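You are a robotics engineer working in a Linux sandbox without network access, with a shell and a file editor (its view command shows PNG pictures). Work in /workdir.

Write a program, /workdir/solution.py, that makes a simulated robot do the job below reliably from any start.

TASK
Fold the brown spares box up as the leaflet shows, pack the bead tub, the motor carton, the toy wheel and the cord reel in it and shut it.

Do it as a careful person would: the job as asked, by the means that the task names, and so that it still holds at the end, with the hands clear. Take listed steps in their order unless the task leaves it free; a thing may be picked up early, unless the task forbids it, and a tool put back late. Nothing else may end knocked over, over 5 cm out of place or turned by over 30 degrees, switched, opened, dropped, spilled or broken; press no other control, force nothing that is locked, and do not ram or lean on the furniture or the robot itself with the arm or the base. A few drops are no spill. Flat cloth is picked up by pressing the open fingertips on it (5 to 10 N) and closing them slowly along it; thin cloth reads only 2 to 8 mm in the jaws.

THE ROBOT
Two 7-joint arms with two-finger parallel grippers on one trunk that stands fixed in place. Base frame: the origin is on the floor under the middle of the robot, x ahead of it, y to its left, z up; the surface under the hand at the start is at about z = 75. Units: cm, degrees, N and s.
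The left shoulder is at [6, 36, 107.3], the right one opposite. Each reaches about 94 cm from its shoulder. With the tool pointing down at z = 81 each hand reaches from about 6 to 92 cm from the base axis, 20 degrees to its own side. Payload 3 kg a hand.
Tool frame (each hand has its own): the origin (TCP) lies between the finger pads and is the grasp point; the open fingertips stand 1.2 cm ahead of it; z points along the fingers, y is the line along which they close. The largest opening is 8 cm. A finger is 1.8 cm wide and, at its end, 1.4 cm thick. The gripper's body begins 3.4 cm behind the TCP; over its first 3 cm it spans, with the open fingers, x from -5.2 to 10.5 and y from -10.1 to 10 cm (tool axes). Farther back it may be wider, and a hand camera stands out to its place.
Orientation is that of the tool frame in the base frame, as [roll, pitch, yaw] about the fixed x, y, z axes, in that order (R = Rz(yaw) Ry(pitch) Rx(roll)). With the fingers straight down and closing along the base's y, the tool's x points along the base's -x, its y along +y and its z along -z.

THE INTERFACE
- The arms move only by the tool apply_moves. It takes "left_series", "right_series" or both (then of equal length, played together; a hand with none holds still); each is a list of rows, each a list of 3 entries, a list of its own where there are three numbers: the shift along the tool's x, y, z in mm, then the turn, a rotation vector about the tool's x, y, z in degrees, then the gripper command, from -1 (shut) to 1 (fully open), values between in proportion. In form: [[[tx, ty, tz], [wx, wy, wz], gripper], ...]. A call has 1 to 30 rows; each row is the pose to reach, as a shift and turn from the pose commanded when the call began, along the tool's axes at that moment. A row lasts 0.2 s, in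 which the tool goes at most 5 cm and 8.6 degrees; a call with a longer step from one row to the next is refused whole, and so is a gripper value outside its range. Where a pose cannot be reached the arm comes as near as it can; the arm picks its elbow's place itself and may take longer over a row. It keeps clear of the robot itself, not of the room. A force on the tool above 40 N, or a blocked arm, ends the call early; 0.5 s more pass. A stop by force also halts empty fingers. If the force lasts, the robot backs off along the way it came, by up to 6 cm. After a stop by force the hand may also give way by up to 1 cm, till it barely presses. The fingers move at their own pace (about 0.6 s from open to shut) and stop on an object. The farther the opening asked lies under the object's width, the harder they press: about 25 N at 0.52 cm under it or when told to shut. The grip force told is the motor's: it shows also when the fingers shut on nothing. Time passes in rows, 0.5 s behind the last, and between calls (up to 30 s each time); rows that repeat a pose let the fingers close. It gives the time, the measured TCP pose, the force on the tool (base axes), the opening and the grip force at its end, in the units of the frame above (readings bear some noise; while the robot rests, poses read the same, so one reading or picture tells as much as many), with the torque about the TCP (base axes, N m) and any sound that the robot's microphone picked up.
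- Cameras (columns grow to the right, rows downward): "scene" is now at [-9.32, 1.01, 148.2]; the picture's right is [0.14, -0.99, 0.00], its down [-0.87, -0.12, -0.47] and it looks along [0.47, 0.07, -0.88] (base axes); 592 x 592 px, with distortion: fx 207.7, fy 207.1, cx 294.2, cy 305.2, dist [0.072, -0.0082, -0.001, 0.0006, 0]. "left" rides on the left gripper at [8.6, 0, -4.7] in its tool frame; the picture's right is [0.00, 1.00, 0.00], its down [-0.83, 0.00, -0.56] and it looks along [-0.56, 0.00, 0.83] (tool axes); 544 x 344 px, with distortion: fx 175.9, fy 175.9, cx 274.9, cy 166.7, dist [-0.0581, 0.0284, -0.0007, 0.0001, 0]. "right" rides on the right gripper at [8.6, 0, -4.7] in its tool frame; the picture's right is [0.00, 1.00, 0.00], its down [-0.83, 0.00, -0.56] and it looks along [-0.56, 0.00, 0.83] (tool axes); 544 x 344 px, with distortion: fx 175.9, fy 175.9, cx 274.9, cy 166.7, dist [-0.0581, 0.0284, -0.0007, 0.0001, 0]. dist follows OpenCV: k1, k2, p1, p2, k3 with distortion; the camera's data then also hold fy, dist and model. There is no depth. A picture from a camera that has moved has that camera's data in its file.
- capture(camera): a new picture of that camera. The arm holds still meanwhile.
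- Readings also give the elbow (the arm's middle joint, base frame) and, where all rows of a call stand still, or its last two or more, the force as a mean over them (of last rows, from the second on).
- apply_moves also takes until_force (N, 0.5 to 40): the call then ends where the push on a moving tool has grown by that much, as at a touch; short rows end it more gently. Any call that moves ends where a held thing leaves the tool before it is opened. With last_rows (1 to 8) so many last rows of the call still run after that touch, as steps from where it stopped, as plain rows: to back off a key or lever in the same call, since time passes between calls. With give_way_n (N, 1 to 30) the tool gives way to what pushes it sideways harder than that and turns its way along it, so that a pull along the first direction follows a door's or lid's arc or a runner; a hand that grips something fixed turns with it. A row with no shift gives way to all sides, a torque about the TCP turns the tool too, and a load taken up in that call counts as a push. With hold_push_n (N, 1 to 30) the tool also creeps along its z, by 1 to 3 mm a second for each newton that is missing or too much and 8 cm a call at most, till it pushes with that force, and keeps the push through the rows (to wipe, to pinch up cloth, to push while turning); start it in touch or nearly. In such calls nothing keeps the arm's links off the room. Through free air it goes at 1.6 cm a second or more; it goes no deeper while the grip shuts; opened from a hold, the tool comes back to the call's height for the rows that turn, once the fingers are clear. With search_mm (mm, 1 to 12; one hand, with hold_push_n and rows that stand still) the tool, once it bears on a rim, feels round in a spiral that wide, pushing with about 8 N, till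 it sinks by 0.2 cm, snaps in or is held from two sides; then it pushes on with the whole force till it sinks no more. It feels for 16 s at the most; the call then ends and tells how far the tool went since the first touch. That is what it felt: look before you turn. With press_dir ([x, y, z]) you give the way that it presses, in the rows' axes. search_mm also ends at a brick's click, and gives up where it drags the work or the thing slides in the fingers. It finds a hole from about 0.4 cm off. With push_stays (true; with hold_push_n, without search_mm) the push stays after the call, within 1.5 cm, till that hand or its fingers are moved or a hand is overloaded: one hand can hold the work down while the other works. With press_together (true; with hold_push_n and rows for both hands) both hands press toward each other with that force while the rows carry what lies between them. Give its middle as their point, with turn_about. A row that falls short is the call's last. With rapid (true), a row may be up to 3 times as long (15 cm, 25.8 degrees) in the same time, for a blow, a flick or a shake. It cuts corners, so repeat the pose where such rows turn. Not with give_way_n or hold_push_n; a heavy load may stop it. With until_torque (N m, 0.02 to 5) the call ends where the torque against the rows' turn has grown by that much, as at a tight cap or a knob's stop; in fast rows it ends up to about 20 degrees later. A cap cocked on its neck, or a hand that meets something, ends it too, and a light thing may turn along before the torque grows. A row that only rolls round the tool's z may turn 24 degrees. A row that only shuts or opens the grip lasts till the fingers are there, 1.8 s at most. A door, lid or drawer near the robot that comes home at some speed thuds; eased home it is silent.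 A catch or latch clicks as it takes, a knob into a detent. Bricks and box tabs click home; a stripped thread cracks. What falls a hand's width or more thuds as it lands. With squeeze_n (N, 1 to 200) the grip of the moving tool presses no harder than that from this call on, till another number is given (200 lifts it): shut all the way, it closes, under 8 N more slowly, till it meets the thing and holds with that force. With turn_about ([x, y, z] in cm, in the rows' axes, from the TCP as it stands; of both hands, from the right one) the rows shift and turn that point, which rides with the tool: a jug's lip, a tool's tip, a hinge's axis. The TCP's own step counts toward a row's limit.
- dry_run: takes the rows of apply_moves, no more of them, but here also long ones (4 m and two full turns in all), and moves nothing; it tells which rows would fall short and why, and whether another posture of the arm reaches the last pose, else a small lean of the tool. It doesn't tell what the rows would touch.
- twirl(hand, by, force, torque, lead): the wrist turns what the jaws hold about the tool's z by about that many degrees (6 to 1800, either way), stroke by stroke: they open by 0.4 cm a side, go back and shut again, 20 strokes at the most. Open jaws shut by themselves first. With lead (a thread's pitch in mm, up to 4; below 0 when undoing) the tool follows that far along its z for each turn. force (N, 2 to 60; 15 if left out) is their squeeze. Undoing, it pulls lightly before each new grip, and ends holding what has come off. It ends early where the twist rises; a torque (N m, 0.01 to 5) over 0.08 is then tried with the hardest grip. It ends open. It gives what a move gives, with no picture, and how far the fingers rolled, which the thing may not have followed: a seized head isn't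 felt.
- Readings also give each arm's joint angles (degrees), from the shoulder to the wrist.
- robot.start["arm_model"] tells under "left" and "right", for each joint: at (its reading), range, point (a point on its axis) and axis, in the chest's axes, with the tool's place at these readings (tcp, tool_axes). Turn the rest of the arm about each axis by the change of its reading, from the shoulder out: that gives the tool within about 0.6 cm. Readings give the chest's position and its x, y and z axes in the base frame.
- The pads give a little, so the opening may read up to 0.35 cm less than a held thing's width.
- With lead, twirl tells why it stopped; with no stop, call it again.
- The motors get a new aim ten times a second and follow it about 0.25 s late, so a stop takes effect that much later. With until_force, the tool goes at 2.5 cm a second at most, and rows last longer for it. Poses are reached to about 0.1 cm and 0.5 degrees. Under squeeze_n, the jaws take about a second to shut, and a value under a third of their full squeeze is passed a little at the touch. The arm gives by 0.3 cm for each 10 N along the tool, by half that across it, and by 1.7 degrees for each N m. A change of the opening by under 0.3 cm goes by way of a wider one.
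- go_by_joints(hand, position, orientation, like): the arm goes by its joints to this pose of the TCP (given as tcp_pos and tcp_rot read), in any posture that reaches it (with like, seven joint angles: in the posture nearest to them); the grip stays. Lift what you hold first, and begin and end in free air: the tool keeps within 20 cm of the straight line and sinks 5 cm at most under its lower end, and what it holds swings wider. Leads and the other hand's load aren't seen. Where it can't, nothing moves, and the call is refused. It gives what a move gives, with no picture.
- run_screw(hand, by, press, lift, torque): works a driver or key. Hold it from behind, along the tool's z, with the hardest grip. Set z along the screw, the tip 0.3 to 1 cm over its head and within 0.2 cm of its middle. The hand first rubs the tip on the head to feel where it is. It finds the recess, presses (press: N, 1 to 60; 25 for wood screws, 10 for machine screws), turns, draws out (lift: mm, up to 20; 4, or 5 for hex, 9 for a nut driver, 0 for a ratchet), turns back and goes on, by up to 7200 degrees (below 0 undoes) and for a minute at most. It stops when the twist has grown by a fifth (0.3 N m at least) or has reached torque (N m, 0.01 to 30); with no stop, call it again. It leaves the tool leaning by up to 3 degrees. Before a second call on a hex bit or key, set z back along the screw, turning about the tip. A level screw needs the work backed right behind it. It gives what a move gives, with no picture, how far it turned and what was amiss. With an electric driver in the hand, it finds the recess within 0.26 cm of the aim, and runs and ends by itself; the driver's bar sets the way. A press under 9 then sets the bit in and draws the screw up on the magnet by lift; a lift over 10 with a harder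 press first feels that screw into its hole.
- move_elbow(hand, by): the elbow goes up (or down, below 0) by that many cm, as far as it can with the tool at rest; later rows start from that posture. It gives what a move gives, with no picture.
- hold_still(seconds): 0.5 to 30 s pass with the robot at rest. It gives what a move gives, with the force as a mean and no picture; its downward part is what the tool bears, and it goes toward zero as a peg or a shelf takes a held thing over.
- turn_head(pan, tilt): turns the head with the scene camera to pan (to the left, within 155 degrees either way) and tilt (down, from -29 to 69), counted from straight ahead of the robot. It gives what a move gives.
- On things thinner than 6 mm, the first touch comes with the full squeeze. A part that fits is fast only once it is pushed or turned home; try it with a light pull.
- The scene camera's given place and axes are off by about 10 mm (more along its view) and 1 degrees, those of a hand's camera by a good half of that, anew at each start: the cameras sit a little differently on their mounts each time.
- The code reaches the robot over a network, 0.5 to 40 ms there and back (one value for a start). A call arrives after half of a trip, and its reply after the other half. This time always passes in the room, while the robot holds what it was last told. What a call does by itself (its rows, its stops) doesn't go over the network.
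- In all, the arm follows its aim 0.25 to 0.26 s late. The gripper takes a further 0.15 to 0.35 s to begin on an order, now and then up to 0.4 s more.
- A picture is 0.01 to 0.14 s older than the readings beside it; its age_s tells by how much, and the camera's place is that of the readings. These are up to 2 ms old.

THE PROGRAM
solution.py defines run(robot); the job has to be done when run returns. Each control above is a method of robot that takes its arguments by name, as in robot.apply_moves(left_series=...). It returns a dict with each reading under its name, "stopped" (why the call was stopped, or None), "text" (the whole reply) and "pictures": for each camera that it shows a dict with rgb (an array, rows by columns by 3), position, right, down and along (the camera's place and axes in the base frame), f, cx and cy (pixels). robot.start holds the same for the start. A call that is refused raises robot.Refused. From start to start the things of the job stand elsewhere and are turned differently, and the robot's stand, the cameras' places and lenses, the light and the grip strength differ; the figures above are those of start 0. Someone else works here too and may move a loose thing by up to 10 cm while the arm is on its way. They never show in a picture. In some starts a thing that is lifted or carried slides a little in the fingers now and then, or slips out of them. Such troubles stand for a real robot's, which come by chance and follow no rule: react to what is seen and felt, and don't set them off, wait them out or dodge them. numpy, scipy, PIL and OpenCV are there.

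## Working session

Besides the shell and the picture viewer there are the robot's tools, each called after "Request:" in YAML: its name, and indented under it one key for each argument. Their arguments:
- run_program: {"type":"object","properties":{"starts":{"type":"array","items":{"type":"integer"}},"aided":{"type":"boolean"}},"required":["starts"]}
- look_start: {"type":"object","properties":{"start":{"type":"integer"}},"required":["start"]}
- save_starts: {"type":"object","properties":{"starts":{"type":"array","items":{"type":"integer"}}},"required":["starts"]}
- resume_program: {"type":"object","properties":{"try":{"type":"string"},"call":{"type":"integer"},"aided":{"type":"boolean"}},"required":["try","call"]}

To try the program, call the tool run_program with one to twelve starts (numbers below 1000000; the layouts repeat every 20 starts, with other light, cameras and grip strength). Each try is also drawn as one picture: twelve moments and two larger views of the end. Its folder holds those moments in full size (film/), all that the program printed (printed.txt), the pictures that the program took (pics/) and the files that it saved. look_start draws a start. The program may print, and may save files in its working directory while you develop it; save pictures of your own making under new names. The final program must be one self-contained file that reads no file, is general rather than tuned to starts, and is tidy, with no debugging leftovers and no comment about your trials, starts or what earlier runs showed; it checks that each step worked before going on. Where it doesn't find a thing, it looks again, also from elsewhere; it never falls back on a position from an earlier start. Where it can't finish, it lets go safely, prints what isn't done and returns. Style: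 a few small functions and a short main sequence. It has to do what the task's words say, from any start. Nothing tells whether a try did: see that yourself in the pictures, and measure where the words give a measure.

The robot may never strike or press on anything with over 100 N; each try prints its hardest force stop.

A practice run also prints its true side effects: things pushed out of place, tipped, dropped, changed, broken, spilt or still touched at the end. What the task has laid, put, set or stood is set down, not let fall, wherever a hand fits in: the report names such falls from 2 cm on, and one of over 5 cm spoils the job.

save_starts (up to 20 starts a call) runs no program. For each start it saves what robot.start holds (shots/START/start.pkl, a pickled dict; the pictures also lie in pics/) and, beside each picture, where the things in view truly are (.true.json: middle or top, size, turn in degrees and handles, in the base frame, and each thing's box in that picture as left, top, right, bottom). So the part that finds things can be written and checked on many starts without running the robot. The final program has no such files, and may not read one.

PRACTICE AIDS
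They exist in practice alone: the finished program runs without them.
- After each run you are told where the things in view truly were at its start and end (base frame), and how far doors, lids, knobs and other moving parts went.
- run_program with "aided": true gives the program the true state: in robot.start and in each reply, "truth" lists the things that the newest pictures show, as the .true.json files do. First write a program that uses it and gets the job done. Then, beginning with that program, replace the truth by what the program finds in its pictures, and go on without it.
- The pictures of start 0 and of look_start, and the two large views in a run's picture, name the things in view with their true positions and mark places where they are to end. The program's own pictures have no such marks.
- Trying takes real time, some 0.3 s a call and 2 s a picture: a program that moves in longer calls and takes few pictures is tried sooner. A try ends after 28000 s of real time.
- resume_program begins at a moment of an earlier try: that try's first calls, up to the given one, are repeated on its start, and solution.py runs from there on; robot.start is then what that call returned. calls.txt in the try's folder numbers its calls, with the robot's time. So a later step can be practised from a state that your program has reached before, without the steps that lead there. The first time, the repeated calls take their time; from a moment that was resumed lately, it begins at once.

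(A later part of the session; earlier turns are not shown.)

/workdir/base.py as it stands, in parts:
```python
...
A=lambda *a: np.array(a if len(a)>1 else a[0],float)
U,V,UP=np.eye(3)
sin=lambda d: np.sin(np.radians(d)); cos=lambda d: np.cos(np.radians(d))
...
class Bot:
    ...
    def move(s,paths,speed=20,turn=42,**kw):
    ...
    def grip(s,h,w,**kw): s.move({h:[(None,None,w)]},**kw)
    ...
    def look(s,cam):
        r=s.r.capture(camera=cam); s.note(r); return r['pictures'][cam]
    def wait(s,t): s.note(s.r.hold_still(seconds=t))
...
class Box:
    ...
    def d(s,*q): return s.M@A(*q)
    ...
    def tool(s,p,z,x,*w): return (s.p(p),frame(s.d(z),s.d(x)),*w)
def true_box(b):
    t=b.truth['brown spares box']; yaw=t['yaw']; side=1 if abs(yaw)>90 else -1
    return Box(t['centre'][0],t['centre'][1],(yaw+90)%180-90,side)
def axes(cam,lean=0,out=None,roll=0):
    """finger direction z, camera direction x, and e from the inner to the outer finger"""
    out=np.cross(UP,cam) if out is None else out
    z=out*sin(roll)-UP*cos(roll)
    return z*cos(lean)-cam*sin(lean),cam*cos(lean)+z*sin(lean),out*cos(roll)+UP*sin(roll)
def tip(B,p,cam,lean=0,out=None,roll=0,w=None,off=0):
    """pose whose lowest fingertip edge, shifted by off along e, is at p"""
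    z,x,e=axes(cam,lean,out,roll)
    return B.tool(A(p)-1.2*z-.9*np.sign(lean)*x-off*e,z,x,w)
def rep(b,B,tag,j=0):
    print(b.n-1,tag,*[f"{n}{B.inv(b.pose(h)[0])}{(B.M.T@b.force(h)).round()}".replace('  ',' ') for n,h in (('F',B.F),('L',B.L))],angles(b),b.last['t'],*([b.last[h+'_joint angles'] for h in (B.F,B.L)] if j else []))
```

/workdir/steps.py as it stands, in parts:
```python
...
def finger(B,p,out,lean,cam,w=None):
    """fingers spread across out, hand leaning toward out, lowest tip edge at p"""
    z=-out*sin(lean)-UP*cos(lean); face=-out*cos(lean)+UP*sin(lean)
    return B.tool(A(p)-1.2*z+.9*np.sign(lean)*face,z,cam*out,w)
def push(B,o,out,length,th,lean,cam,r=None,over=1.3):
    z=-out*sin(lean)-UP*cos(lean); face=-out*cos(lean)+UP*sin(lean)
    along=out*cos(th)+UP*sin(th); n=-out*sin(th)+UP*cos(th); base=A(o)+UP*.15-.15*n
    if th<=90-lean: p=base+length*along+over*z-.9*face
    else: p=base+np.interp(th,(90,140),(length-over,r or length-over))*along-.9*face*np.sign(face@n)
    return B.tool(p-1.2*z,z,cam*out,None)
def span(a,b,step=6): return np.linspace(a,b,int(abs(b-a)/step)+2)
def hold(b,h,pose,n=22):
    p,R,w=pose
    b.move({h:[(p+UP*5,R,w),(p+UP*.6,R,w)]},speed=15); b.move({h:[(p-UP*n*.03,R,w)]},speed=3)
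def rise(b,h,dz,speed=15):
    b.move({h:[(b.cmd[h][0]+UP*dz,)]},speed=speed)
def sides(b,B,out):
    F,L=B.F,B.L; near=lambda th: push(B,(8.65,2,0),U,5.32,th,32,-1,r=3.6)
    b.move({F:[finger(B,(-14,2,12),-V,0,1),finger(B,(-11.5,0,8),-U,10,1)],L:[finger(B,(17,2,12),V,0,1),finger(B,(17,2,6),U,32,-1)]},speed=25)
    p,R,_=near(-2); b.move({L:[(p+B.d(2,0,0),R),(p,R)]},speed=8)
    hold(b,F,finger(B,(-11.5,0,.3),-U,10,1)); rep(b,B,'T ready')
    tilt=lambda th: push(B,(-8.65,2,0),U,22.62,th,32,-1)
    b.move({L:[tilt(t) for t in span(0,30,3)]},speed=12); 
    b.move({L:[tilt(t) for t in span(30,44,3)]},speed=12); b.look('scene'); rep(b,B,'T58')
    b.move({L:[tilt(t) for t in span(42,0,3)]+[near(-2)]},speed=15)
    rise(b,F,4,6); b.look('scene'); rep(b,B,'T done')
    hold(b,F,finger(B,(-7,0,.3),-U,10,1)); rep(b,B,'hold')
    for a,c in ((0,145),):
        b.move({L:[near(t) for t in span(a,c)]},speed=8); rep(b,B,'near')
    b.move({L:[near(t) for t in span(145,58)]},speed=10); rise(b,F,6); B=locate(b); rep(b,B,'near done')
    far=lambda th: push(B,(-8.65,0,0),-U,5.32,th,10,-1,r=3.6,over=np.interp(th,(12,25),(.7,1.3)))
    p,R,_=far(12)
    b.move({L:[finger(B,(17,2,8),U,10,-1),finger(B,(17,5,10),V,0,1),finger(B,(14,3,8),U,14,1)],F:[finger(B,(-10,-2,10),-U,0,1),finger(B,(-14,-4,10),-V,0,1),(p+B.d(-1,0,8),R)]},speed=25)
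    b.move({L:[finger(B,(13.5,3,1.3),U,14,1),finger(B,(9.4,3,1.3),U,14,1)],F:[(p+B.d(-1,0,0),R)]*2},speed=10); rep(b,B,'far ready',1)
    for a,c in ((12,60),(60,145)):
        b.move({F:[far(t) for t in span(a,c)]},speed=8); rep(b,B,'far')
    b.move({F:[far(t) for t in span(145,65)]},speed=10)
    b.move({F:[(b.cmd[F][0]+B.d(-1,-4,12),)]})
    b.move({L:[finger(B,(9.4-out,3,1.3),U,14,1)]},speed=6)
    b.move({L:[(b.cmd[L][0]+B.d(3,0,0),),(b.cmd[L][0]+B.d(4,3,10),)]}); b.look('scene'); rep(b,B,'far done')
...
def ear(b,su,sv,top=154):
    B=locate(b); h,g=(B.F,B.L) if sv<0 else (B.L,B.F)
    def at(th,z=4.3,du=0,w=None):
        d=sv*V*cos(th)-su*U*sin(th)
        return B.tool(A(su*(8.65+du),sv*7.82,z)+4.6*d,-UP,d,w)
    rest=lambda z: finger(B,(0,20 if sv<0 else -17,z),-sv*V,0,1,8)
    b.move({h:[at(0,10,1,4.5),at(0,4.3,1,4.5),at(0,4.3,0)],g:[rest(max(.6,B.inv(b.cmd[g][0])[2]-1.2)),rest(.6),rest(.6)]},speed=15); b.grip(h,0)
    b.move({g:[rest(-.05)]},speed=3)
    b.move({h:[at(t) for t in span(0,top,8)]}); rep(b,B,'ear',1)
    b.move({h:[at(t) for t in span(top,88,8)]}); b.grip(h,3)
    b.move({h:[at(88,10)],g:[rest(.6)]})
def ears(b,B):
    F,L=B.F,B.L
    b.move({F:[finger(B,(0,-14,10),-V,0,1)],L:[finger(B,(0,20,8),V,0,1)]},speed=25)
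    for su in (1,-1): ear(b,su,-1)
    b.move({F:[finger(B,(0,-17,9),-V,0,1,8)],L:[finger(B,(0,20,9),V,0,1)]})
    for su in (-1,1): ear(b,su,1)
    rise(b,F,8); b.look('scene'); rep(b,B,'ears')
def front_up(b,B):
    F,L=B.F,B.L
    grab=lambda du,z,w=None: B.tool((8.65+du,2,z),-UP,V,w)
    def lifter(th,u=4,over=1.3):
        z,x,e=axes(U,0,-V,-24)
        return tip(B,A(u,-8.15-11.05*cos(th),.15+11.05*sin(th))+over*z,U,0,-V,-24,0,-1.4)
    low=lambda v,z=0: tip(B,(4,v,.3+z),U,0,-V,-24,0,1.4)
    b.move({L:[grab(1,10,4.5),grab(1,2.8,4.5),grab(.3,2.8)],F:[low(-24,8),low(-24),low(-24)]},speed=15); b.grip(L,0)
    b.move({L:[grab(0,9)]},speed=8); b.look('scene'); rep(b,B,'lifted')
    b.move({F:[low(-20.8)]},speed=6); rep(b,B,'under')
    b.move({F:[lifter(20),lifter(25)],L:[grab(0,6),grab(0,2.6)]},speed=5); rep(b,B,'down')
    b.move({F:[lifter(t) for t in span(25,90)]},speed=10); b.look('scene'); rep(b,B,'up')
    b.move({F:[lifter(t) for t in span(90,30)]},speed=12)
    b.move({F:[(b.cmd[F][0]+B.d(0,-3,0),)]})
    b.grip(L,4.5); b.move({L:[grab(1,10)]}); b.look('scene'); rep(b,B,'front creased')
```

Request:
resume_program:
  try: "024_start19"
  call: 8
  aided: true

```text
start 19: the program ran to its end; ended at 153 s after 74 calls; force stops 0; side effects: none; picture: runs/032_start19/film.png
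truly, at the start (base frame, cm): brown spares box middle [43.0, 5.1, 75.1], turned 178.0 degrees; bead tub middle [36.4, 36.9, 76.3], turned -175.0 degrees; brown spares box inside top [43.0, 4.9, 75.3], turned 178.0 degrees; motor carton middle [49.3, 29.8, 76.3], turned 25.0 degrees; toy wheel middle [61.5, -30.0, 76.0], turned -68.0 degrees; cord reel middle [35.8, -35.2, 76.3], turned -31.0 degrees; brown spares box left lid wing middle [52.6, -16.7, 75.1], turned to 0.0 degrees (shut 90.0, open 0.0); brown spares box lid flap middle [42.1, -25.9, 75.1], turned to 0.0 degrees (shut 90.0, open 0.0); leaflet middle [73.6, 10.3, 88.3], turned -100.0 degrees; brown spares box left front ear middle [54.5, 15.5, 75.1], turned to -0.0 degrees (shut 90.0, open 0.0); brown spares box lid middle [42.4, -16.1, 75.1], turned to 0.0 degrees (shut 90.0, open 0.0); brown spares box inner wall middle [43.4, 21.8, 75.1], turned to -0.0 degrees (shut 90.0, open 0.0); brown spares box left back ear middle [54.0, -6.0, 75.1], turned to 0.0 degrees (shut 90.0, open 0.0); brown spares box wall top middle [43.3, 18.9, 75.1], turned to -0.0 degrees (shut 90.0, open 0.0); brown spares box front wall middle [43.3, 15.9, 75.1], turned to -0.0 degrees (shut 90.0, open 0.0); brown spares box back wall middle [42.7, -5.8, 75.1], turned to -0.0 degrees (shut 90.0, open 0.0)
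truly, at the end (base frame, cm): brown spares box middle [45.2, 5.1, 75.2], turned -179.0 degrees; bead tub middle [36.4, 36.9, 76.3], turned -175.0 degrees; brown spares box inside top [45.2, 4.9, 75.3], turned -179.0 degrees; toy wheel middle [61.5, -30.0, 76.0], turned -68.0 degrees; cord reel middle [35.8, -35.2, 76.3], turned -31.0 degrees; brown spares box right side middle [35.6, 4.9, 77.7], turned to 69.7 degrees (shut 90.0, open 0.0); brown spares box inner wall middle [45.0, 19.6, 80.9], turned to 1.4 degrees (shut 90.0, open 0.0); brown spares box right back ear middle [38.5, -3.5, 78.6], turned to 77.1 degrees (shut 90.0, open 0.0); brown spares box wall top middle [45.0, 17.5, 78.9], turned to 1.4 degrees (shut 90.0, open 0.0); brown spares box right front ear middle [38.2, 13.4, 78.6], turned to 77.4 degrees (shut 90.0, open 0.0); brown spares box front wall middle [45.1, 15.3, 76.9], turned to 40.9 degrees (shut 90.0, open 0.0); brown spares box back wall middle [45.4, -5.8, 75.1], turned to -0.0 degrees (shut 90.0, open 0.0); brown spares box left front ear middle [52.0, 13.6, 78.6], turned to 77.6 degrees (shut 90.0, open 0.0); brown spares box left back ear middle [52.2, -3.3, 78.6], turned to 77.2 degrees (shut 90.0, open 0.0); brown spares box left side middle [54.8, 5.2, 77.7], turned to 69.9 degrees (shut 90.0, open 0.0); brown spares box right lid wing middle [35.3, -16.5, 75.2], turned to 1.2 degrees (shut 90.0, open 0.0)
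truly, parts that move: brown spares box left lid wing turns from 90 (shut) to 0 (open) degrees: 0 at the start, 0 to 1.2 on the way, 1.2 at the end; brown spares box lid flap turns from 90 (shut) to 0 (open) degrees: 0 at the start, 0 to 0.9 on the way, 0.9 at the end; brown spares box left front ear turns from 90 (shut) to 0 (open) degrees: -0 at the start, -3.6 to 149.9 on the way, 77.6 at the end; brown spares box lid turns from 90 (shut) to 0 (open) degrees: 0 at the start, -0.3 to 2.5 on the way, 0 at the end; brown spares box inner wall turns from 90 (shut) to 0 (open) degrees: -0 at the start, -0 to 9.3 on the way, 1.4 at the end; brown spares box left back ear turns from 90 (shut) to 0 (open) degrees: 0 at the start, -3.6 to 150.1 on the way, 77.2 at the end; brown spares box wall top turns from 90 (shut) to 0 (open) degrees: -0 at the start, -0.3 to 10.7 on the way, 1.4 at the end; brown spares box front wall turns from 90 (shut) to 0 (open) degrees: -0 at the start, -2.7 to 88.8 on the way, 40.9 at the end
1
16 near done F[-5.8 -0.  6.9][ 0. 0. -1.] L[12.7 2.  3.9][-0. -0. 0.] LS=13 RBE=-1 RFE=-1 RS=69 box[36.4,4.8,75.1],-179,0 46.8
18 far ready F[-15.9 -0.  1.5][-3. -1. -0.] L[8.9 3. 2.6][2. 1. 0.] LS=16 RFE=-1 RS=80 box[37.5,4.7,75.6],-179,3 54.5 [19.9, 35.8, 12.4, 117.4, -3.5, 36.0, 34.6] [67.7, 20.8, -11.4, 146.6, -55.3, 9.0, 110.7]
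19 far F[-12.5 -0.1  4.6][-5. -0. 4.] L[9. 3. 2.6][ 7. 0. -1.] LS=69 RFE=-1 RS=96 box[37.2,4.7,75.5],-179,3 57.1
20 far F[-7.3 -0.1 3.8][-7. -3. 10.] L[9. 3. 2.7][4. 1. 1.] LBE=-4 LFE=-4 LS=139 RFE=-1 RS=111 box[36.8,4.7,75.1],-179,0 60.8
25 far done F[-13.  -4.  16.6][ 1. -0. -0.] L[ 6.  6.1 12.5][ 0. -1. 0.] LFE=-1 LS=72 RFE=-1 RS=69 RW=1 box[45.4,4.8,75.2],-179,0 68.9
31 ear F[ 6.5 -3.9 4.4][-3. -4. 2.] L[ 0. 20.  1.5][ 2. 2. 11.] LW=1 RFE=150 RS=89 RW=1 box[45.2,4.7,75.2],-180,0 81.3 [-13.0, 24.8, 43.9, 146.4, -49.1, 22.3, -166.7] [30.4, 23.2, -2.1, 144.9, 4.1, 11.8, -66.5]
39 ear F[-6.5 -3.9 4.4][ 2. -6. 5.] L[ 0. 20.  1.5][ 0. 2. 10.] LBE=-1 LFE=150 LS=90 LW=1 RW=1 box[45.3,4.6,75.1],-180,0 96.3 [39.8, 26.9, -7.8, 129.4, 8.7, 24.5, 87.6] [30.7, 22.9, -2.1, 145.8, 4.4, 11.3, -65.3]
48 ear F[ -0. -17.  1.5][ 1. -0. 10.] L[-6.5 3.9 4.3][4. 3. 5.] LBE=150 LFE=78 LS=90 RFE=77 RS=69 box[45.4,4.8,75.1],179,0 113.1 [10.5, 21.0, 6.5, 150.5, -15.1, 9.0, -57.3] [69.1, 37.5, -29.4, 116.5, 32.5, 34.0, 79.4]
56 ear F[ -0. -17.1  1.5][ 2. -3. 10.] L[6.5 3.9 4.4][-1. 6. 3.] LBE=77 LFE=77 LS=72 RBE=149 RFE=77 RS=90 RW=1 box[45.1,5.0,75.2],-179,0 128.1 [9.3, 21.5, 7.0, 149.2, -15.8, 9.8, -59.5] [24.5, 24.5, 20.6, 136.7, -22.7, 21.5, -177.0]
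61 ears F[ -0.5 -17.  9.7][-0. -1. -1.] L[ 4.3 7.9 10. ][ 1. -0. -0.] LBE=77 LFE=77 RBE=77 RFE=77 RS=70 box[45.1,5.0,75.2],-179,0 133.8
65 lifted F[ 4. -23.4  2. ][ 1. -1. -0.] L[8.7 2. 9. ][-1. -0. -1.] LBE=77 LFE=77 LS=72 RBE=77 RFE=77 RS=73 RW=1 box[44.7,5.0,78.7],-179,17 140.3
66 under F[ 3.9 -20.4  1.9][ -3. -10. -1.] L[8.7 2.4 8.8][ 2. 10. 0.] FW=2 LBE=77 LFE=77 LS=72 RBE=77 RFE=77 RS=73 RW=1 box[44.6,4.6,78.5],-179,17 141.4
67 down F[ 4. -19.5  4.2][-0. -1. -1.] L[8.6 2. 2.9][1. 3. 7.] FW=15 IW=9 LBE=77 LFE=77 LS=72 RBE=77 RFE=77 RS=89 RW=1 WT=11 box[45.2,5.0,75.1],-179,0 143.4
69 up F[ 4.1 -9.4 10.6][-1. -1. 0.] L[8.6 2. 2.9][-1. 1. 5.] FW=89 IW=6 LBE=77 LFE=89 LS=70 RBE=77 RFE=90 RS=90 RW=1 WT=6 box[45.2,5.0,75.2],-179,0 146.3
74 front creased F[ 4. -22.  5.][-0. -1. -1.] L[ 9.6 2.2 10. ][ 1. -1. 0.] FW=41 IW=1 LBE=77 LFE=78 LS=70 RBE=77 RFE=77 RS=70 RW=1 WT=1 box[45.2,5.1,75.2],-179,0 152.7
```

```bash
cd /workdir; python3 - <<'E'
s=open('steps.py').read()
s=s.replace("finger(B,(13.5,3,1.3),U,14,1),finger(B,(9.4,3,1.3),U,14,1)","finger(B,(14,3,1.3),U,14,1),finger(B,(11.1,3,1.3),U,14,1)").replace("finger(B,(9.4-out,3,1.3)","finger(B,(11.6-out,3,1.3)")
s+='''
def front_roll(b,B):
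    F,L=B.F,B.L; W=4.3
    def on(o,th,s,roll,w):
        along=-V*cos(th)+UP*sin(th); n=-V*sin(th)-UP*cos(th); e=axes(U,0,-V,roll)[2]
        return tip(B,A(o)+along*s+n*(.15+.7*abs(n@e)),U,0,-V,roll,w,-w/2-.7)
    def raising(th):
        if th>70: return on((0,-8.15,.15),th,9.7,-20,W)
        return tip(B,A(0,-8.15-11.05*cos(th),.15+11.05*sin(th))+1.3*axes(U,0,-V,-20)[0],U,0,-V,-20,W,-W/2-1.4)
    def tucking(th):
        roll=np.interp(th,(190,240),(-20,0)); s=3.5
        gap=-7.48-s*cos(th)-.15*sin(th)+8.35
        w=min(W,gap/cos(roll))
        if th<200: return on((0,-7.48,5.45),th,s,roll,w)
        return tip(B,(0,gap-8.35,5.45+s*sin(th)-.15*cos(th)),U,0,-V,roll,w,-w/2)
    p,R,_=raising(30)
    b.move({F:[(p+B.d(0,-2,3),R,W),(p,R,W)],L:[finger(B,(0,13,10),V,15,1,8)]*2},speed=15)
    hold(b,L,finger(B,(0,13,.3),V,15,1),18)
    b.move({F:[raising(t) for t in span(30,94)]},speed=10); b.look('scene'); rep(b,B,'up')
    for a,c in ((98,140),(140,178)):
        b.move({F:[on((0,-8.15,5.45),t,4.2,-20,W) for t in span(a,c)]},speed=6); b.look('scene'); rep(b,B,'over')
    for a,c in ((184,210),(210,240),(240,265)):
        b.move({F:[tucking(t) for t in span(a,c,4)]},speed=4); b.look('scene'); rep(b,B,'tuck')
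    rise(b,L,3)
    b.move({F:[B.tool((0,-7.82,3.1),-UP,U,0)]*3}); print(b.last['text'][-250:],b.last[F+'_width']); b.look(F); rep(b,B,'squeezed')
    b.grip(F,4); b.move({F:[B.tool((0,-9,14),-UP,U)]}); b.look('scene'); b.look(F);rep(b,B,'rolled')
'''
open('steps.py','w').write(s)
E
cat > m.py <<'E'
def main(robot):
    b=Bot(robot); b.allow=1; B=true_box(b)
    front_roll(b,B)
E
cat base.py steps.py m.py > solution.py; tail -1 runs/032_start19/calls.txt
```

```text
82 152.8 s capture
```

Request:
resume_program:
  try: "032_start19"
  call: 82
  aided: true

```text
start 19: the program ran to its end; ended at 168 s after 12 calls; force stops 2, the hardest at 61 N; side effects: spares inner is still touched; picture: runs/033_start19/film.png
truly, at the start (base frame, cm): brown spares box middle [43.0, 5.1, 75.1], turned 178.0 degrees; bead tub middle [36.4, 36.9, 76.3], turned -175.0 degrees; brown spares box inside top [43.0, 4.9, 75.3], turned 178.0 degrees; motor carton middle [49.3, 29.8, 76.3], turned 25.0 degrees; toy wheel middle [61.5, -30.0, 76.0], turned -68.0 degrees; cord reel middle [35.8, -35.2, 76.3], turned -31.0 degrees; brown spares box left lid wing middle [52.6, -16.7, 75.1], turned to 0.0 degrees (shut 90.0, open 0.0); brown spares box lid flap middle [42.1, -25.9, 75.1], turned to 0.0 degrees (shut 90.0, open 0.0); leaflet middle [73.6, 10.3, 88.3], turned -100.0 degrees; brown spares box left front ear middle [54.5, 15.5, 75.1], turned to -0.0 degrees (shut 90.0, open 0.0); brown spares box lid middle [42.4, -16.1, 75.1], turned to 0.0 degrees (shut 90.0, open 0.0); brown spares box inner wall middle [43.4, 21.8, 75.1], turned to -0.0 degrees (shut 90.0, open 0.0); brown spares box left back ear middle [54.0, -6.0, 75.1], turned to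 0.0 degrees (shut 90.0, open 0.0); brown spares box wall top middle [43.3, 18.9, 75.1], turned to -0.0 degrees (shut 90.0, open 0.0); brown spares box front wall middle [43.3, 15.9, 75.1], turned to -0.0 degrees (shut 90.0, open 0.0); brown spares box back wall middle [42.7, -5.8, 75.1], turned to -0.0 degrees (shut 90.0, open 0.0)
truly, at the end (base frame, cm): brown spares box middle [45.6, 4.2, 75.1], turned -179.0 degrees; bead tub middle [36.4, 36.9, 76.3], turned -175.0 degrees; brown spares box inside top [45.6, 4.0, 75.3], turned -179.0 degrees; motor carton middle [49.3, 29.8, 76.3], turned 25.0 degrees; toy wheel middle [61.5, -30.0, 76.0], turned -68.0 degrees; cord reel middle [35.8, -35.2, 76.3], turned -31.0 degrees; brown spares box wall top middle [45.5, 11.2, 80.6], turned to 53.2 degrees (shut 90.0, open 0.0); brown spares box back wall middle [45.7, -6.7, 75.2], turned to 0.0 degrees (shut 90.0, open 0.0); brown spares box inner wall middle [45.5, 8.5, 81.5], turned to 10.8 degrees (shut 90.0, open 0.0); brown spares box front wall middle [45.5, 11.9, 77.8], turned to 98.3 degrees (shut 90.0, open 0.0); brown spares box right back ear middle [39.0, -4.4, 78.5], turned to 76.8 degrees (shut 90.0, open 0.0); brown spares box left back ear middle [52.4, -4.2, 78.5], turned to 77.0 degrees (shut 90.0, open 0.0); brown spares box right front ear middle [38.3, 10.0, 78.3], turned to 129.0 degrees (shut 90.0, open 0.0); brown spares box left front ear middle [52.7, 10.3, 78.4], turned to 127.7 degrees (shut 90.0, open 0.0); brown spares box lid middle [45.8, -17.0, 75.2], turned to -0.0 degrees (shut 90.0, open 0.0); brown spares box right side middle [36.1, 4.0, 77.7], turned to 73.3 degrees (shut 90.0, open 0.0)
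truly, parts that move: brown spares box left lid wing turns from 90 (shut) to 0 (open) degrees: 0 at the start, 0 to 1.2 on the way, 1.2 at the end; brown spares box lid flap turns from 90 (shut) to 0 (open) degrees: 0 at the start, 0 to 0.9 on the way, 0.9 at the end; brown spares box left front ear turns from 90 (shut) to 0 (open) degrees: -0 at the start, -3.6 to 149.9 on the way, 127.7 at the end; brown spares box lid turns from 90 (shut) to 0 (open) degrees: 0 at the start, -0.3 to 2.5 on the way, -0 at the end; brown spares box inner wall turns from 90 (shut) to 0 (open) degrees: -0 at the start, -0 to 14.1 on the way, 10.8 at the end; brown spares box left back ear turns from 90 (shut) to 0 (open) degrees: 0 at the start, -3.6 to 150.1 on the way, 77 at the end; brown spares box wall top turns from 90 (shut) to 0 (open) degrees: -0 at the start, -0.3 to 55 on the way, 53.2 at the end; brown spares box front wall turns from 90 (shut) to 0 (open) degrees: -0 at the start, -2.7 to 100.8 on the way, 98.3 at the end
5 up F[ 0.1 -11.4 10.2][-1. -2. 1.] L[ 0. 12.3 1.7][ 4. 2. 15.] BW=2 FW=89 IW=3 LBE=77 LFE=89 RBE=77 RFE=89 RW=1 WT=4 box[45.3,5.1,75.4],-179,2 159.9
7 over F[ 0. -8.4 8.8][-1. -2. 2.] L[ 0. 12.3 1.7][ 4. 2. 16.] FW=100 IW=13 LBE=77 LFE=120 RBE=77 RFE=118 RW=1 WT=18 box[45.3,5.1,75.1],-179,0 162.3
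9 over F[-0. -7.  6.8][ 4. 2. 15.] L[ 0. 12.3 1.7][ 3. 1. 15.] FW=101 IW=14 LBE=77 LFE=133 RBE=77 RFE=133 RS=70 WT=48 box[45.3,5.1,75.1],-179,0 164.5
  STOP 10 stopped in row 7 (left hand): the force on the tool passed its limit at 48 N (the readings
11 tuck F[-0.1 -6.8 6.9][ 1. -2. 6.] L[-0.1 12.4 1.7][-1. 1. 2.] FW=100 IW=9 LBE=77 LFE=134 RBE=77 RFE=132 RS=72 WT=54 box[45.4,4.8,75.1],-179,0 166.4
  STOP 12 stopped in row 4 (left hand): the force on the tool passed its limit at 61 N (the readings
aborted
```

```bash
cd /workdir; cat > m.py <<'E'
def main(robot):
    b=Bot(robot); b.allow=1; B=true_box(b); F,L=B.F,B.L
    near=lambda th: push(B,(8.65,2,0),U,5.32,th,32,-1,r=4.2)
    last=135
    for top,hold in ((152,0),(162,0),(162,15),(172,0),(172,15)):
        b.move({L:[near(t) for t in span(last,135)]},speed=8)
        b.move({L:[near(t) for t in span(135,top,3)]},speed=3); rep(b,B,f'held {top}')
        if hold: b.wait(hold); rep(b,B,'waited')
        b.move({L:[near(t) for t in span(top,60)]},speed=10); rep(b,B,'free'); last=60
E
cat base.py steps.py m.py > solution.py; sed -n 19,24p runs/032_start19/calls.txt; cat runs/032_start19/printed.txt | head -6
```

```text
19 35.2 s apply_moves
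20 36.4 s apply_moves
21 42.1 s apply_moves
22 45.9 s apply_moves
23 46.8 s apply_moves
24 46.8 s capture
4 T ready F[-10.7 -0.  1.6][ 6. -5. 19.] L[14.7 2. -0.8][0. 0. 0.] box[36.0,4.8,75.1],-179,0 23.9
7 T58 F[-10.8 -0.  1.7][ 3. -4. 20.] L[ 8.5 2. 15.2][3. 1. 0.] BW=14 LS=41 RS=6 box[38.3,4.8,81.0],-179,42 28.6
10 T done F[-10.8  0.  5. ][-1. -1. 0.] L[14.8 2. -0.8][-0. 0. 0.] LS=13 RS=1 box[36.0,4.8,75.2],-179,0 33.9
12 hold F[-6.3 -0.1 1.6][ 6. -5. 21.] L[14.8 2. -0.8][-0. 1. 0.] LS=13 RS=1 box[36.0,4.8,75.1],-179,0 36.4
13 near F[-6.7 -0.  1.6][-5. -2. 16.] L[7.3 1.9 3.2][ 2. -1. 7.] LS=13 RBE=-2 RFE=-2 RS=135 box[36.5,4.8,75.1],-179,0 42.1
16 near done F[-5.8 -0.  6.9][ 0. 0. -1.] L[12.7 2.  3.9][-0. -0. 0.] LS=13 RBE=-1 RFE=-1 RS=69 box[36.4,4.8,75.1],-179,0 46.8
```

Request:
resume_program:
  try: "032_start19"
  call: 21
  aided: true

```text
start 19: the program ran to its end; ended at 126 s after 17 calls; force stops 0; side effects: spares is still touched; picture: runs/034_start19/film.png
truly, at the start (base frame, cm): brown spares box middle [43.0, 5.1, 75.1], turned 178.0 degrees; bead tub middle [36.4, 36.9, 76.3], turned -175.0 degrees; brown spares box inside top [43.0, 4.9, 75.3], turned 178.0 degrees; motor carton middle [49.3, 29.8, 76.3], turned 25.0 degrees; toy wheel middle [61.5, -30.0, 76.0], turned -68.0 degrees; cord reel middle [35.8, -35.2, 76.3], turned -31.0 degrees; brown spares box left lid wing middle [52.6, -16.7, 75.1], turned to 0.0 degrees (shut 90.0, open 0.0); brown spares box lid flap middle [42.1, -25.9, 75.1], turned to 0.0 degrees (shut 90.0, open 0.0); leaflet middle [73.6, 10.3, 88.3], turned -100.0 degrees; brown spares box left front ear middle [54.5, 15.5, 75.1], turned to -0.0 degrees (shut 90.0, open 0.0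); brown spares box lid middle [42.4, -16.1, 75.1], turned to 0.0 degrees (shut 90.0, open 0.0); brown spares box inner wall middle [43.4, 21.8, 75.1], turned to -0.0 degrees (shut 90.0, open 0.0); brown spares box left back ear middle [54.0, -6.0, 75.1], turned to 0.0 degrees (shut 90.0, open 0.0); brown spares box wall top middle [43.3, 18.9, 75.1], turned to -0.0 degrees (shut 90.0, open 0.0); brown spares box front wall middle [43.3, 15.9, 75.1], turned to -0.0 degrees (shut 90.0, open 0.0); brown spares box back wall middle [42.7, -5.8, 75.1], turned to -0.0 degrees (shut 90.0, open 0.0)
truly, at the end (base frame, cm): brown spares box middle [36.6, 4.7, 75.1], turned -178.0 degrees; bead tub middle [36.4, 36.9, 76.3], turned -175.0 degrees; brown spares box inside top [36.6, 4.5, 75.3], turned -178.0 degrees; motor carton middle [49.3, 29.8, 76.3], turned 25.0 degrees; toy wheel middle [61.5, -30.0, 76.0], turned -68.0 degrees; cord reel middle [35.8, -35.2, 76.3], turned -31.0 degrees; brown spares box right side middle [28.1, 4.5, 77.8], turned to 93.3 degrees (shut 90.0, open 0.0); brown spares box left side middle [47.9, 5.0, 75.7], turned to 12.7 degrees (shut 90.0, open 0.0); brown spares box right back ear middle [27.0, -5.9, 77.9], turned to -29.4 degrees (shut 90.0, open 0.0); brown spares box left front ear middle [47.6, 15.8, 75.7], turned to 0.2 degrees (shut 90.0, open 0.0); brown spares box left back ear middle [48.1, -5.7, 75.7], turned to 0.2 degrees (shut 90.0, open 0.0); brown spares box right front ear middle [26.2, 14.6, 77.9], turned to -35.2 degrees (shut 90.0, open 0.0); brown spares box front wall middle [36.3, 15.5, 75.2], turned to 0.3 degrees (shut 90.0, open 0.0); brown spares box back wall middle [36.9, -6.1, 75.2], turned to 0.1 degrees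 (shut 90.0, open 0.0); brown spares box wall top middle [36.3, 18.5, 75.2], turned to 0.0 degrees (shut 90.0, open 0.0); brown spares box inner wall middle [36.2, 21.5, 75.2], turned to 0.0 degrees (shut 90.0, open 0.0)
truly, parts that move: brown spares box left lid wing turns from 90 (shut) to 0 (open) degrees: 0 at the start, 0 to 0 on the way, 0 at the end; brown spares box lid flap turns from 90 (shut) to 0 (open) degrees: 0 at the start, 0 to 0 on the way, 0 at the end; brown spares box left front ear turns from 90 (shut) to 0 (open) degrees: -0 at the start, -0 to 0.2 on the way, 0.2 at the end; brown spares box lid turns from 90 (shut) to 0 (open) degrees: 0 at the start, 0 to 0 on the way, 0 at the end; brown spares box inner wall turns from 90 (shut) to 0 (open) degrees: -0 at the start, -0 to -0 on the way, 0 at the end; brown spares box left back ear turns from 90 (shut) to 0 (open) degrees: 0 at the start, 0 to 0.2 on the way, 0.2 at the end; brown spares box wall top turns from 90 (shut) to 0 (open) degrees: -0 at the start, -0 to -0 on the way, 0 at the end; brown spares box front wall turns from 90 (shut) to 0 (open) degrees: -0 at the start, -0 to 1.5 on the way, 0.3 at the end
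2 held 152 F[-6.3 -0.  1.6][-9. -0. 15.] L[5.4 1.9 3.9][12. 0. 5.] LS=13 RBE=-25 RFE=-25 RS=146 box[36.7,4.7,75.1],-179,0 45.6
3 free F[-6.2 -0.  1.6][-6. -1. 17.] L[12.2 2.  4. ][1. 1. 0.] LS=13 RBE=-10 RFE=-10 RS=80 box[36.6,4.7,75.1],-179,0 49.5
5 held 162 F[-6.2 -0.  1.6][-7. -1. 15.] L[5.2 2. 3.4][12. 4. 12.] LS=13 RBE=-48 RFE=-48 RS=153 box[36.7,4.7,75.1],-178,0 56.2
6 free F[-6.2 0.  1.6][-6. -1. 15.] L[12.3 2.1 4. ][-0. 0. -0.] LS=13 RBE=-24 RFE=-24 RS=86 box[36.6,4.7,75.1],-178,0 60.5
8 held 162 F[-6.2 0.  1.6][-6. -1. 16.] L[5. 2. 3.4][10. 4. 14.] LS=13 RBE=-54 RFE=-58 RS=155 box[36.6,4.7,75.1],-178,0 67.2
9 waited F[-6.2 -0.  1.6][-7. -1. 15.] L[4.9 2. 3.4][ 9. 3. 14.] LS=13 RBE=-54 RFE=-59 RS=155 box[36.6,4.7,75.1],-178,0 82.8
10 free F[-6.2 0.  1.6][-5. -1. 15.] L[12.2 2.1 4. ][ 0. -0. 1.] LS=13 RBE=-30 RFE=-33 RS=93 box[36.6,4.7,75.1],-178,0 87.1
12 held 172 F[-6.2 0.  1.6][-5. -2. 16.] L[5. 2. 3.3][14. 5. 29.] LS=13 RBE=-54 RFE=-63 RS=156 box[36.6,4.7,75.1],-178,0 94.4
13 free F[-6.1 0.  1.6][-5. -2. 18.] L[12.1 2.  4. ][ 0. -1. 0.] LS=13 RBE=-29 RFE=-34 RS=93 box[36.6,4.7,75.1],-178,0 98.9
15 held 172 F[-6.1 0.  1.6][-5. -0. 17.] L[5. 2. 3.3][13. 5. 29.] LS=13 RBE=-54 RFE=-63 RS=156 box[36.6,4.7,75.1],-178,0 106.2
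16 waited F[-6.2 -0.  1.6][-6. -1. 15.] L[4.9 1.9 3.3][12. 4. 29.] LS=13 RBE=-54 RFE=-63 RS=156 box[36.6,4.7,75.1],-178,0 121.7
17 free F[-6.2 -0.  1.6][-5. -1. 18.] L[12.1 2.  4. ][-0. 0. -0.] LS=13 RBE=-29 RFE=-35 RS=93 box[36.6,4.7,75.1],-178,0 126.3
```

```bash
cd /workdir; python3 - <<'E'
s=open('steps.py').read()
s=s.replace(",r=3.6)",",r=4.2)").replace("r=3.6,over","r=4.2,over")
s=s.replace("""    for a,c in ((0,145),):
        b.move({L:[near(t) for t in span(a,c)]},speed=8); rep(b,B,'near')
    b.move({L:[near(t) for t in span(145,58)]},speed=10)""","""    b.move({L:[near(t) for t in span(0,130)]},speed=8); b.move({L:[near(t) for t in span(132,153,2)]}); b.wait(15); rep(b,B,'near')
    b.move({L:[near(t) for t in span(153,70)]},speed=10)""")
s=s.replace("""    for a,c in ((12,60),(60,145)):
        b.move({F:[far(t) for t in span(a,c)]},speed=8); rep(b,B,'far')
    b.move({F:[far(t) for t in span(145,65)]},speed=10)""","""    b.move({F:[far(t) for t in span(12,130)]},speed=8); b.move({F:[far(t) for t in span(132,150,2)]}); b.wait(15); rep(b,B,'far')
    b.move({F:[far(t) for t in span(150,70)]},speed=10)""")
s=s.replace("rep(b,B,'ear',1)","b.wait(6); rep(b,B,'ear')")
a=s.index("    def lifter("); c=s.index("    b.grip(L,4.5); b.move({L:[grab(1,10)]})")
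s=s[:a]+'''    lifter=lambda th: push(B,(1,-8.15,0),-V,11.05,th,38,-1)
    low=lambda v,z=0: finger(B,(1,v,.3+z),-V,38,-1,0)
    b.move({L:[grab(1,10,4.5)],F:[finger(B,(1,-20,10),U,0,1,0)]},speed=25)
    b.move({L:[grab(.3,10),grab(.3,2.8),grab(0,2.8)],F:[low(-24,6),low(-23),low(-23)]},speed=15); b.grip(L,0)
    b.move({L:[grab(0,9)]},speed=8); b.look('scene'); rep(b,B,'lifted',1)
    b.move({F:[low(-19.5)]},speed=6); rep(b,B,'under')
    b.move({F:[lifter(14),lifter(20)],L:[grab(0,6),grab(0,2.6)]},speed=5); rep(b,B,'down')
    b.move({F:[lifter(t) for t in span(20,90)]},speed=10); b.look('scene'); rep(b,B,'up',1)
    b.move({F:[lifter(t) for t in span(90,30)]},speed=12)
    b.move({F:[(b.cmd[F][0]+B.d(0,-4,0),)]}); rise(b,F,6)
'''+s[c:]
s=s.replace("grab(1,10)]})","grab(.3,10)]})")
open('steps.py','w').write(s)
E
cat > m.py <<'E'
def main(robot):
    b=Bot(robot); b.allow=0; B=true_box(b)
    sides(b,B,7); B=true_box(b)
    ears(b,B); B=true_box(b)
    front_up(b,B); B=true_box(b)
    front_roll(b,B)
E
cat base.py steps.py m.py > solution.py
```

```text
(no output)
```

Request:
resume_program:
  try: "024_start19"
  call: 8
  aided: true

```text
start 19: the program ran to its end; ended at 234 s after 93 calls; force stops 1, the hardest at 50 N; side effects: spares inner is still touched; spares back is still touched; picture: runs/035_start19/film.png
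truly, at the start (base frame, cm): brown spares box middle [43.0, 5.1, 75.1], turned 178.0 degrees; bead tub middle [36.4, 36.9, 76.3], turned -175.0 degrees; brown spares box inside top [43.0, 4.9, 75.3], turned 178.0 degrees; motor carton middle [49.3, 29.8, 76.3], turned 25.0 degrees; toy wheel middle [61.5, -30.0, 76.0], turned -68.0 degrees; cord reel middle [35.8, -35.2, 76.3], turned -31.0 degrees; brown spares box left lid wing middle [52.6, -16.7, 75.1], turned to 0.0 degrees (shut 90.0, open 0.0); brown spares box lid flap middle [42.1, -25.9, 75.1], turned to 0.0 degrees (shut 90.0, open 0.0); leaflet middle [73.6, 10.3, 88.3], turned -100.0 degrees; brown spares box left front ear middle [54.5, 15.5, 75.1], turned to -0.0 degrees (shut 90.0, open 0.0); brown spares box lid middle [42.4, -16.1, 75.1], turned to 0.0 degrees (shut 90.0, open 0.0); brown spares box inner wall middle [43.4, 21.8, 75.1], turned to -0.0 degrees (shut 90.0, open 0.0); brown spares box left back ear middle [54.0, -6.0, 75.1], turned to 0.0 degrees (shut 90.0, open 0.0); brown spares box wall top middle [43.3, 18.9, 75.1], turned to -0.0 degrees (shut 90.0, open 0.0); brown spares box front wall middle [43.3, 15.9, 75.1], turned to -0.0 degrees (shut 90.0, open 0.0); brown spares box back wall middle [42.7, -5.8, 75.1], turned to -0.0 degrees (shut 90.0, open 0.0)
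truly, at the end (base frame, cm): brown spares box middle [41.1, 4.5, 75.1], turned -180.0 degrees; bead tub middle [36.3, 36.9, 76.3], turned -175.0 degrees; brown spares box inside top [41.1, 4.3, 75.3], turned -180.0 degrees; motor carton middle [49.3, 29.8, 76.3], turned 25.0 degrees; toy wheel middle [61.5, -30.0, 76.0], turned -68.0 degrees; cord reel middle [35.8, -35.2, 76.3], turned -31.0 degrees; brown spares box wall top middle [41.1, 12.0, 80.5], turned to 69.3 degrees (shut 90.0, open 0.0); brown spares box back wall middle [41.2, -6.3, 75.1], turned to 0.0 degrees (shut 90.0, open 0.0); brown spares box inner wall middle [41.1, 9.1, 81.0], turned to 9.0 degrees (shut 90.0, open 0.0); brown spares box front wall middle [41.1, 12.5, 77.8], turned to 93.2 degrees (shut 90.0, open 0.0); brown spares box right back ear middle [35.1, -3.5, 78.1], turned to 86.4 degrees (shut 90.0, open 0.0); brown spares box right front ear middle [34.5, 10.6, 78.1], turned to 125.1 degrees (shut 90.0, open 0.0); brown spares box left back ear middle [47.4, -3.5, 78.3], turned to 86.2 degrees (shut 90.0, open 0.0); brown spares box left front ear middle [47.8, 10.7, 78.2], turned to 125.4 degrees (shut 90.0, open 0.0); brown spares box lid middle [41.3, -16.6, 75.1], turned to 0.0 degrees (shut 90.0, open 0.0); brown spares box right side middle [32.2, 4.4, 77.8], turned to 83.2 degrees (shut 90.0, open 0.0)
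truly, parts that move: brown spares box left lid wing turns from 90 (shut) to 0 (open) degrees: 0 at the start, 0 to 1.3 on the way, 1.2 at the end; brown spares box lid flap turns from 90 (shut) to 0 (open) degrees: 0 at the start, 0 to 1.2 on the way, 1.2 at the end; brown spares box left front ear turns from 90 (shut) to 0 (open) degrees: -0 at the start, -1.2 to 150.8 on the way, 125.4 at the end; brown spares box lid turns from 90 (shut) to 0 (open) degrees: 0 at the start, 0 to 3.5 on the way, 0 at the end; brown spares box inner wall turns from 90 (shut) to 0 (open) degrees: -0 at the start, -0.1 to 12.9 on the way, 9 at the end; brown spares box left back ear turns from 90 (shut) to 0 (open) degrees: 0 at the start, -1.5 to 150.7 on the way, 86.2 at the end; brown spares box wall top turns from 90 (shut) to 0 (open) degrees: -0 at the start, -0.2 to 69.3 on the way, 69.3 at the end; brown spares box front wall turns from 90 (shut) to 0 (open) degrees: -0 at the start, -2.9 to 93.2 on the way, 93.2 at the end
.2, 36.0, 12.3, 117.3, -3.4, 35.7, 34.6] [77.6, 20.5, -18.5, 148.7, -50.0, 7.1, 109.1]
23 far F[-6.3 0.  3.6][-4. -0. 3.] L[10.8 2.9 2.8][ 4. -0. 2.] LS=116 RBE=-6 RFE=-10 RS=136 box[34.0,4.7,75.1],-179,0 95.0
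28 far done F[-12.4 -4.1 16.9][-1. -1. -0.] L[ 8.  6.1 12.7][ 0. -1. -0.] LS=68 RBE=-8 RFE=-10 RS=86 box[40.9,4.6,75.1],-179,0 102.9
35 ear F[ 6.5 -3.9 4.3][-3. -5. 3.] L[ 0.1 20.  1.5][ 1. 3. 12.] LW=1 RBE=-8 RFE=150 RS=89 box[40.8,4.6,75.1],-180,0 121.8
44 ear F[-6.5 -3.8 4.5][ 3. -3. 7.] L[ 0.1 19.9 1.5][-0. -1. 10.] FL=1 LFE=151 LS=90 LW=1 RBE=-8 box[40.9,4.5,75.1],-179,0 143.5
54 ear F[ -0.1 -17.  1.5][ 0. 1. 12.] L[-6.5 3.7 4.4][4. 0. 5.] LBE=151 LFE=87 LS=90 LW=1 RBE=-8 RFE=87 RS=86 box[41.1,4.6,75.1],179,0 167.8
63 ear F[ 0. -17.  1.5][ 2. -0. 11.] L[6.6 3.8 4.3][-3. -1. 0.] LBE=86 LFE=87 LS=69 RBE=150 RFE=87 RS=89 box[40.8,4.8,75.2],-179,0 189.8
68 ears F[ -0.8 -17.  9.8][-1. -1. 1.] L[4.2 7.9 9.9][-0. 0. -0.] LBE=86 LFE=87 LS=69 RBE=86 RFE=87 RS=87 box[40.8,4.8,75.2],-179,0 195.5
73 lifted F[ 1.1 -23.1  1.8][1. 0. 0.] L[8.6 2.1 9. ][ 1. -0. -1.] LBE=86 LFE=87 LS=68 RBE=86 RFE=87 RS=73 box[40.4,4.8,78.8],-179,17 204.5 [-4.9, 17.3, 8.6, 154.2, 82.3, 35.6, 14.7] [69.7, 12.6, -12.9, 143.8, 7.2, 24.0, -40.3]
74 under F[ 1.1 -19.6  1.8][-0. 0. -1.] L[8.6 2.1 8.9][-0. 0. -0.] LBE=86 LFE=87 LS=68 RBE=86 RFE=87 RS=73 box[40.4,4.9,78.8],-179,17 205.7
75 down F[ 1.1 -19.3  3.1][ 0. -2. -1.] L[8.7 2. 2.8][ 1. -0. 6.] FW=14 IW=6 LBE=86 LFE=87 LS=68 RBE=86 RFE=87 RS=91 WT=7 box[40.8,4.9,75.3],-179,1 207.7
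77 up F[ 1.1 -9.7 10.3][ 0. -1. -0.] L[8.7 2.1 2.8][-0. 1. 6.] FW=84 IW=6 LBE=86 LFE=87 LS=68 RBE=86 RFE=89 RS=90 WT=7 box[40.8,4.8,75.2],-179,0 210.9 [6.8, 2.6, 20.3, 155.7, 86.7, 32.0, 37.6] [68.6, 23.1, -10.1, 141.9, 15.0, 15.6, -45.7]
83 front creased F[ 1. -22.5 11. ][ 1. 0. -1.] L[ 9. 2. 10.][-1. -0. 0.] FW=40 IW=1 LBE=86 LFE=87 LS=68 RBE=86 RFE=88 RS=87 WT=1 box[40.8,4.8,75.2],-179,0 218.7
88 up F[ 0.1 -11.4 10.1][-1. -1. 1.] L[ 0. 12.4 1.7][ 3. -1. 17.] BW=2 FW=90 IW=3 LBE=86 LFE=90 LW=1 RBE=86 RFE=90 WT=4 box[40.8,4.8,75.4],-179,2 227.1
90 over F[ 0.1 -8.4 8.7][-0. -4. 2.] L[ 0. 12.4 1.7][ 3. 0. 16.] BW=2 FW=91 IW=13 LBE=86 LFE=104 RBE=86 RFE=98 RS=87 WT=39 box[40.8,4.8,75.4],-179,2 229.5
92 over F[-0. -7.2 6.5][-0. -4. 10.] L[ 0. 12.4 1.7][ 2. 1. 15.] FW=92 IW=11 LBE=86 LFE=126 RBE=86 RFE=131 RS=86 WT=69 box[40.9,4.8,75.1],-179,0 231.6
  STOP 93 stopped in row 7 (left hand): the force on the tool passed its limit at 50 N (the readings
aborted
```

```bash
cd /workdir; python3 - <<'E'
s=open('steps.py').read()
s=s.replace("finger(B,(14,3,1.3),U,14,1),finger(B,(11.1,3,1.3),U,14,1)","finger(B,(14,3,.3),U,21,1),finger(B,(10.6,3,.12),U,21,1)").replace("finger(B,(11.6-out,3,1.3),U,14,1)","finger(B,(10.6-out,3,.3),U,21,1)").replace("finger(B,(14,3,8),U,14,1)","finger(B,(14,3,8),U,21,1)")
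a=s.index("def front_roll(")
s=s[:a]+'''def ray(th): return -V*cos(th)+UP*sin(th)
def knee(fw,wt): return A(0,-8.15,.15)+5.3*ray(fw)+.67*ray(fw+wt)
def precrease(b,B):
    F,L=B.F,B.L
    def at(fw,wt,th,w=None,s=3.2): return B.tool(knee(fw,wt)+s*ray(th),-ray(th),U,w)
    def lift(th,s): return tip(B,A(0,-8.15,.15)+s*ray(th),U,0,-V,-25,3,1.5)
    p,R,w=lift(33,9.3)
    b.move({F:[(p+B.d(0,-3,6),R,w),(p+B.d(0,-1,0),R,w)],L:[finger(B,(0,22,10),V,15,1,8)]*2},speed=20)
    hold(b,L,finger(B,(0,22,.3),V,15,1),15)
    b.move({F:[lift(33,10),lift(45,9.6),lift(55,9),at(65,0,65)]},speed=8); rep(b,B,'entered'); b.grip(F,0); b.look('scene'); rep(b,B,'pinched')
    b.move({F:[at(np.interp(t,(65,100),(65,35)),np.interp(t,(65,80),(0,12)),t) for t in span(65,135,5)]},speed=6,turn=25); b.look('scene'); rep(b,B,'creased',1)
    b.wait(4)
    b.move({F:[at(40,4,t) for t in span(130,90,5)]}); b.grip(F,4.3); b.move({F:[at(40,4,90,s=8)]}); b.look('scene'); rep(b,B,'free')
def front_roll(b,B):
    F,L=B.F,B.L; W=4.3
    def on(fw,wt,th,s=3.5):
        roll=np.interp(th,(190,240),(-20,0)); n=ray(th-90); e=axes(U,0,-V,roll)[2]
        p=knee(fw,wt)+ray(th)*s
        if th<200: return tip(B,p+n*(.15+.7*abs(n@e)),U,0,-V,roll,W,-W/2-.7)
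        p=p+.15*n; w=min(W,(p[1]+8.35)/cos(roll))
        return tip(B,p,U,0,-V,roll,w,-w/2)
    state=lambda th: on(np.interp(th,(85,160),(40,90)),np.interp(th,(85,160,200,265),(3,8,13,70)),th)
    p,R,_=state(85)
    b.move({F:[(p+B.d(0,-2,5),R,W),(p+B.d(0,-2,0),R,W)]},speed=15)
    for a,c in ((85,160),(160,190),(190,215),(215,240),(240,265)):
        b.move({F:[state(t) for t in span(a,c,4)]},speed=5); b.look('scene'); rep(b,B,'tuck')
    rise(b,L,3)
    b.move({F:[B.tool((0,-7.82,3.3),-UP,U,0)]*3}); print(b.last['text'][-150:],b.last[F+'_width']); b.look(F); rep(b,B,'squeezed')
    b.move({F:[B.tool((0,-7.82,2.7),-UP,U,0)]},speed=1); print(b.last['text'][-150:],b.last[F+'_width']); b.look(F); rep(b,B,'pressed')
    b.grip(F,4); b.move({F:[B.tool((0,-9,14),-UP,U)]}); b.look('scene'); b.look(F);rep(b,B,'rolled')
'''
open('steps.py','w').write(s)
E
cat > m.py <<'E'
def main(robot):
    b=Bot(robot); b.allow=0; B=true_box(b)
    sides(b,B,7); B=true_box(b)
    ears(b,B); B=true_box(b)
    front_up(b,B); B=true_box(b)
    precrease(b,B); B=true_box(b)
    front_roll(b,B)
E
cat base.py steps.py m.py > solution.py
```

```text
(no output)
```

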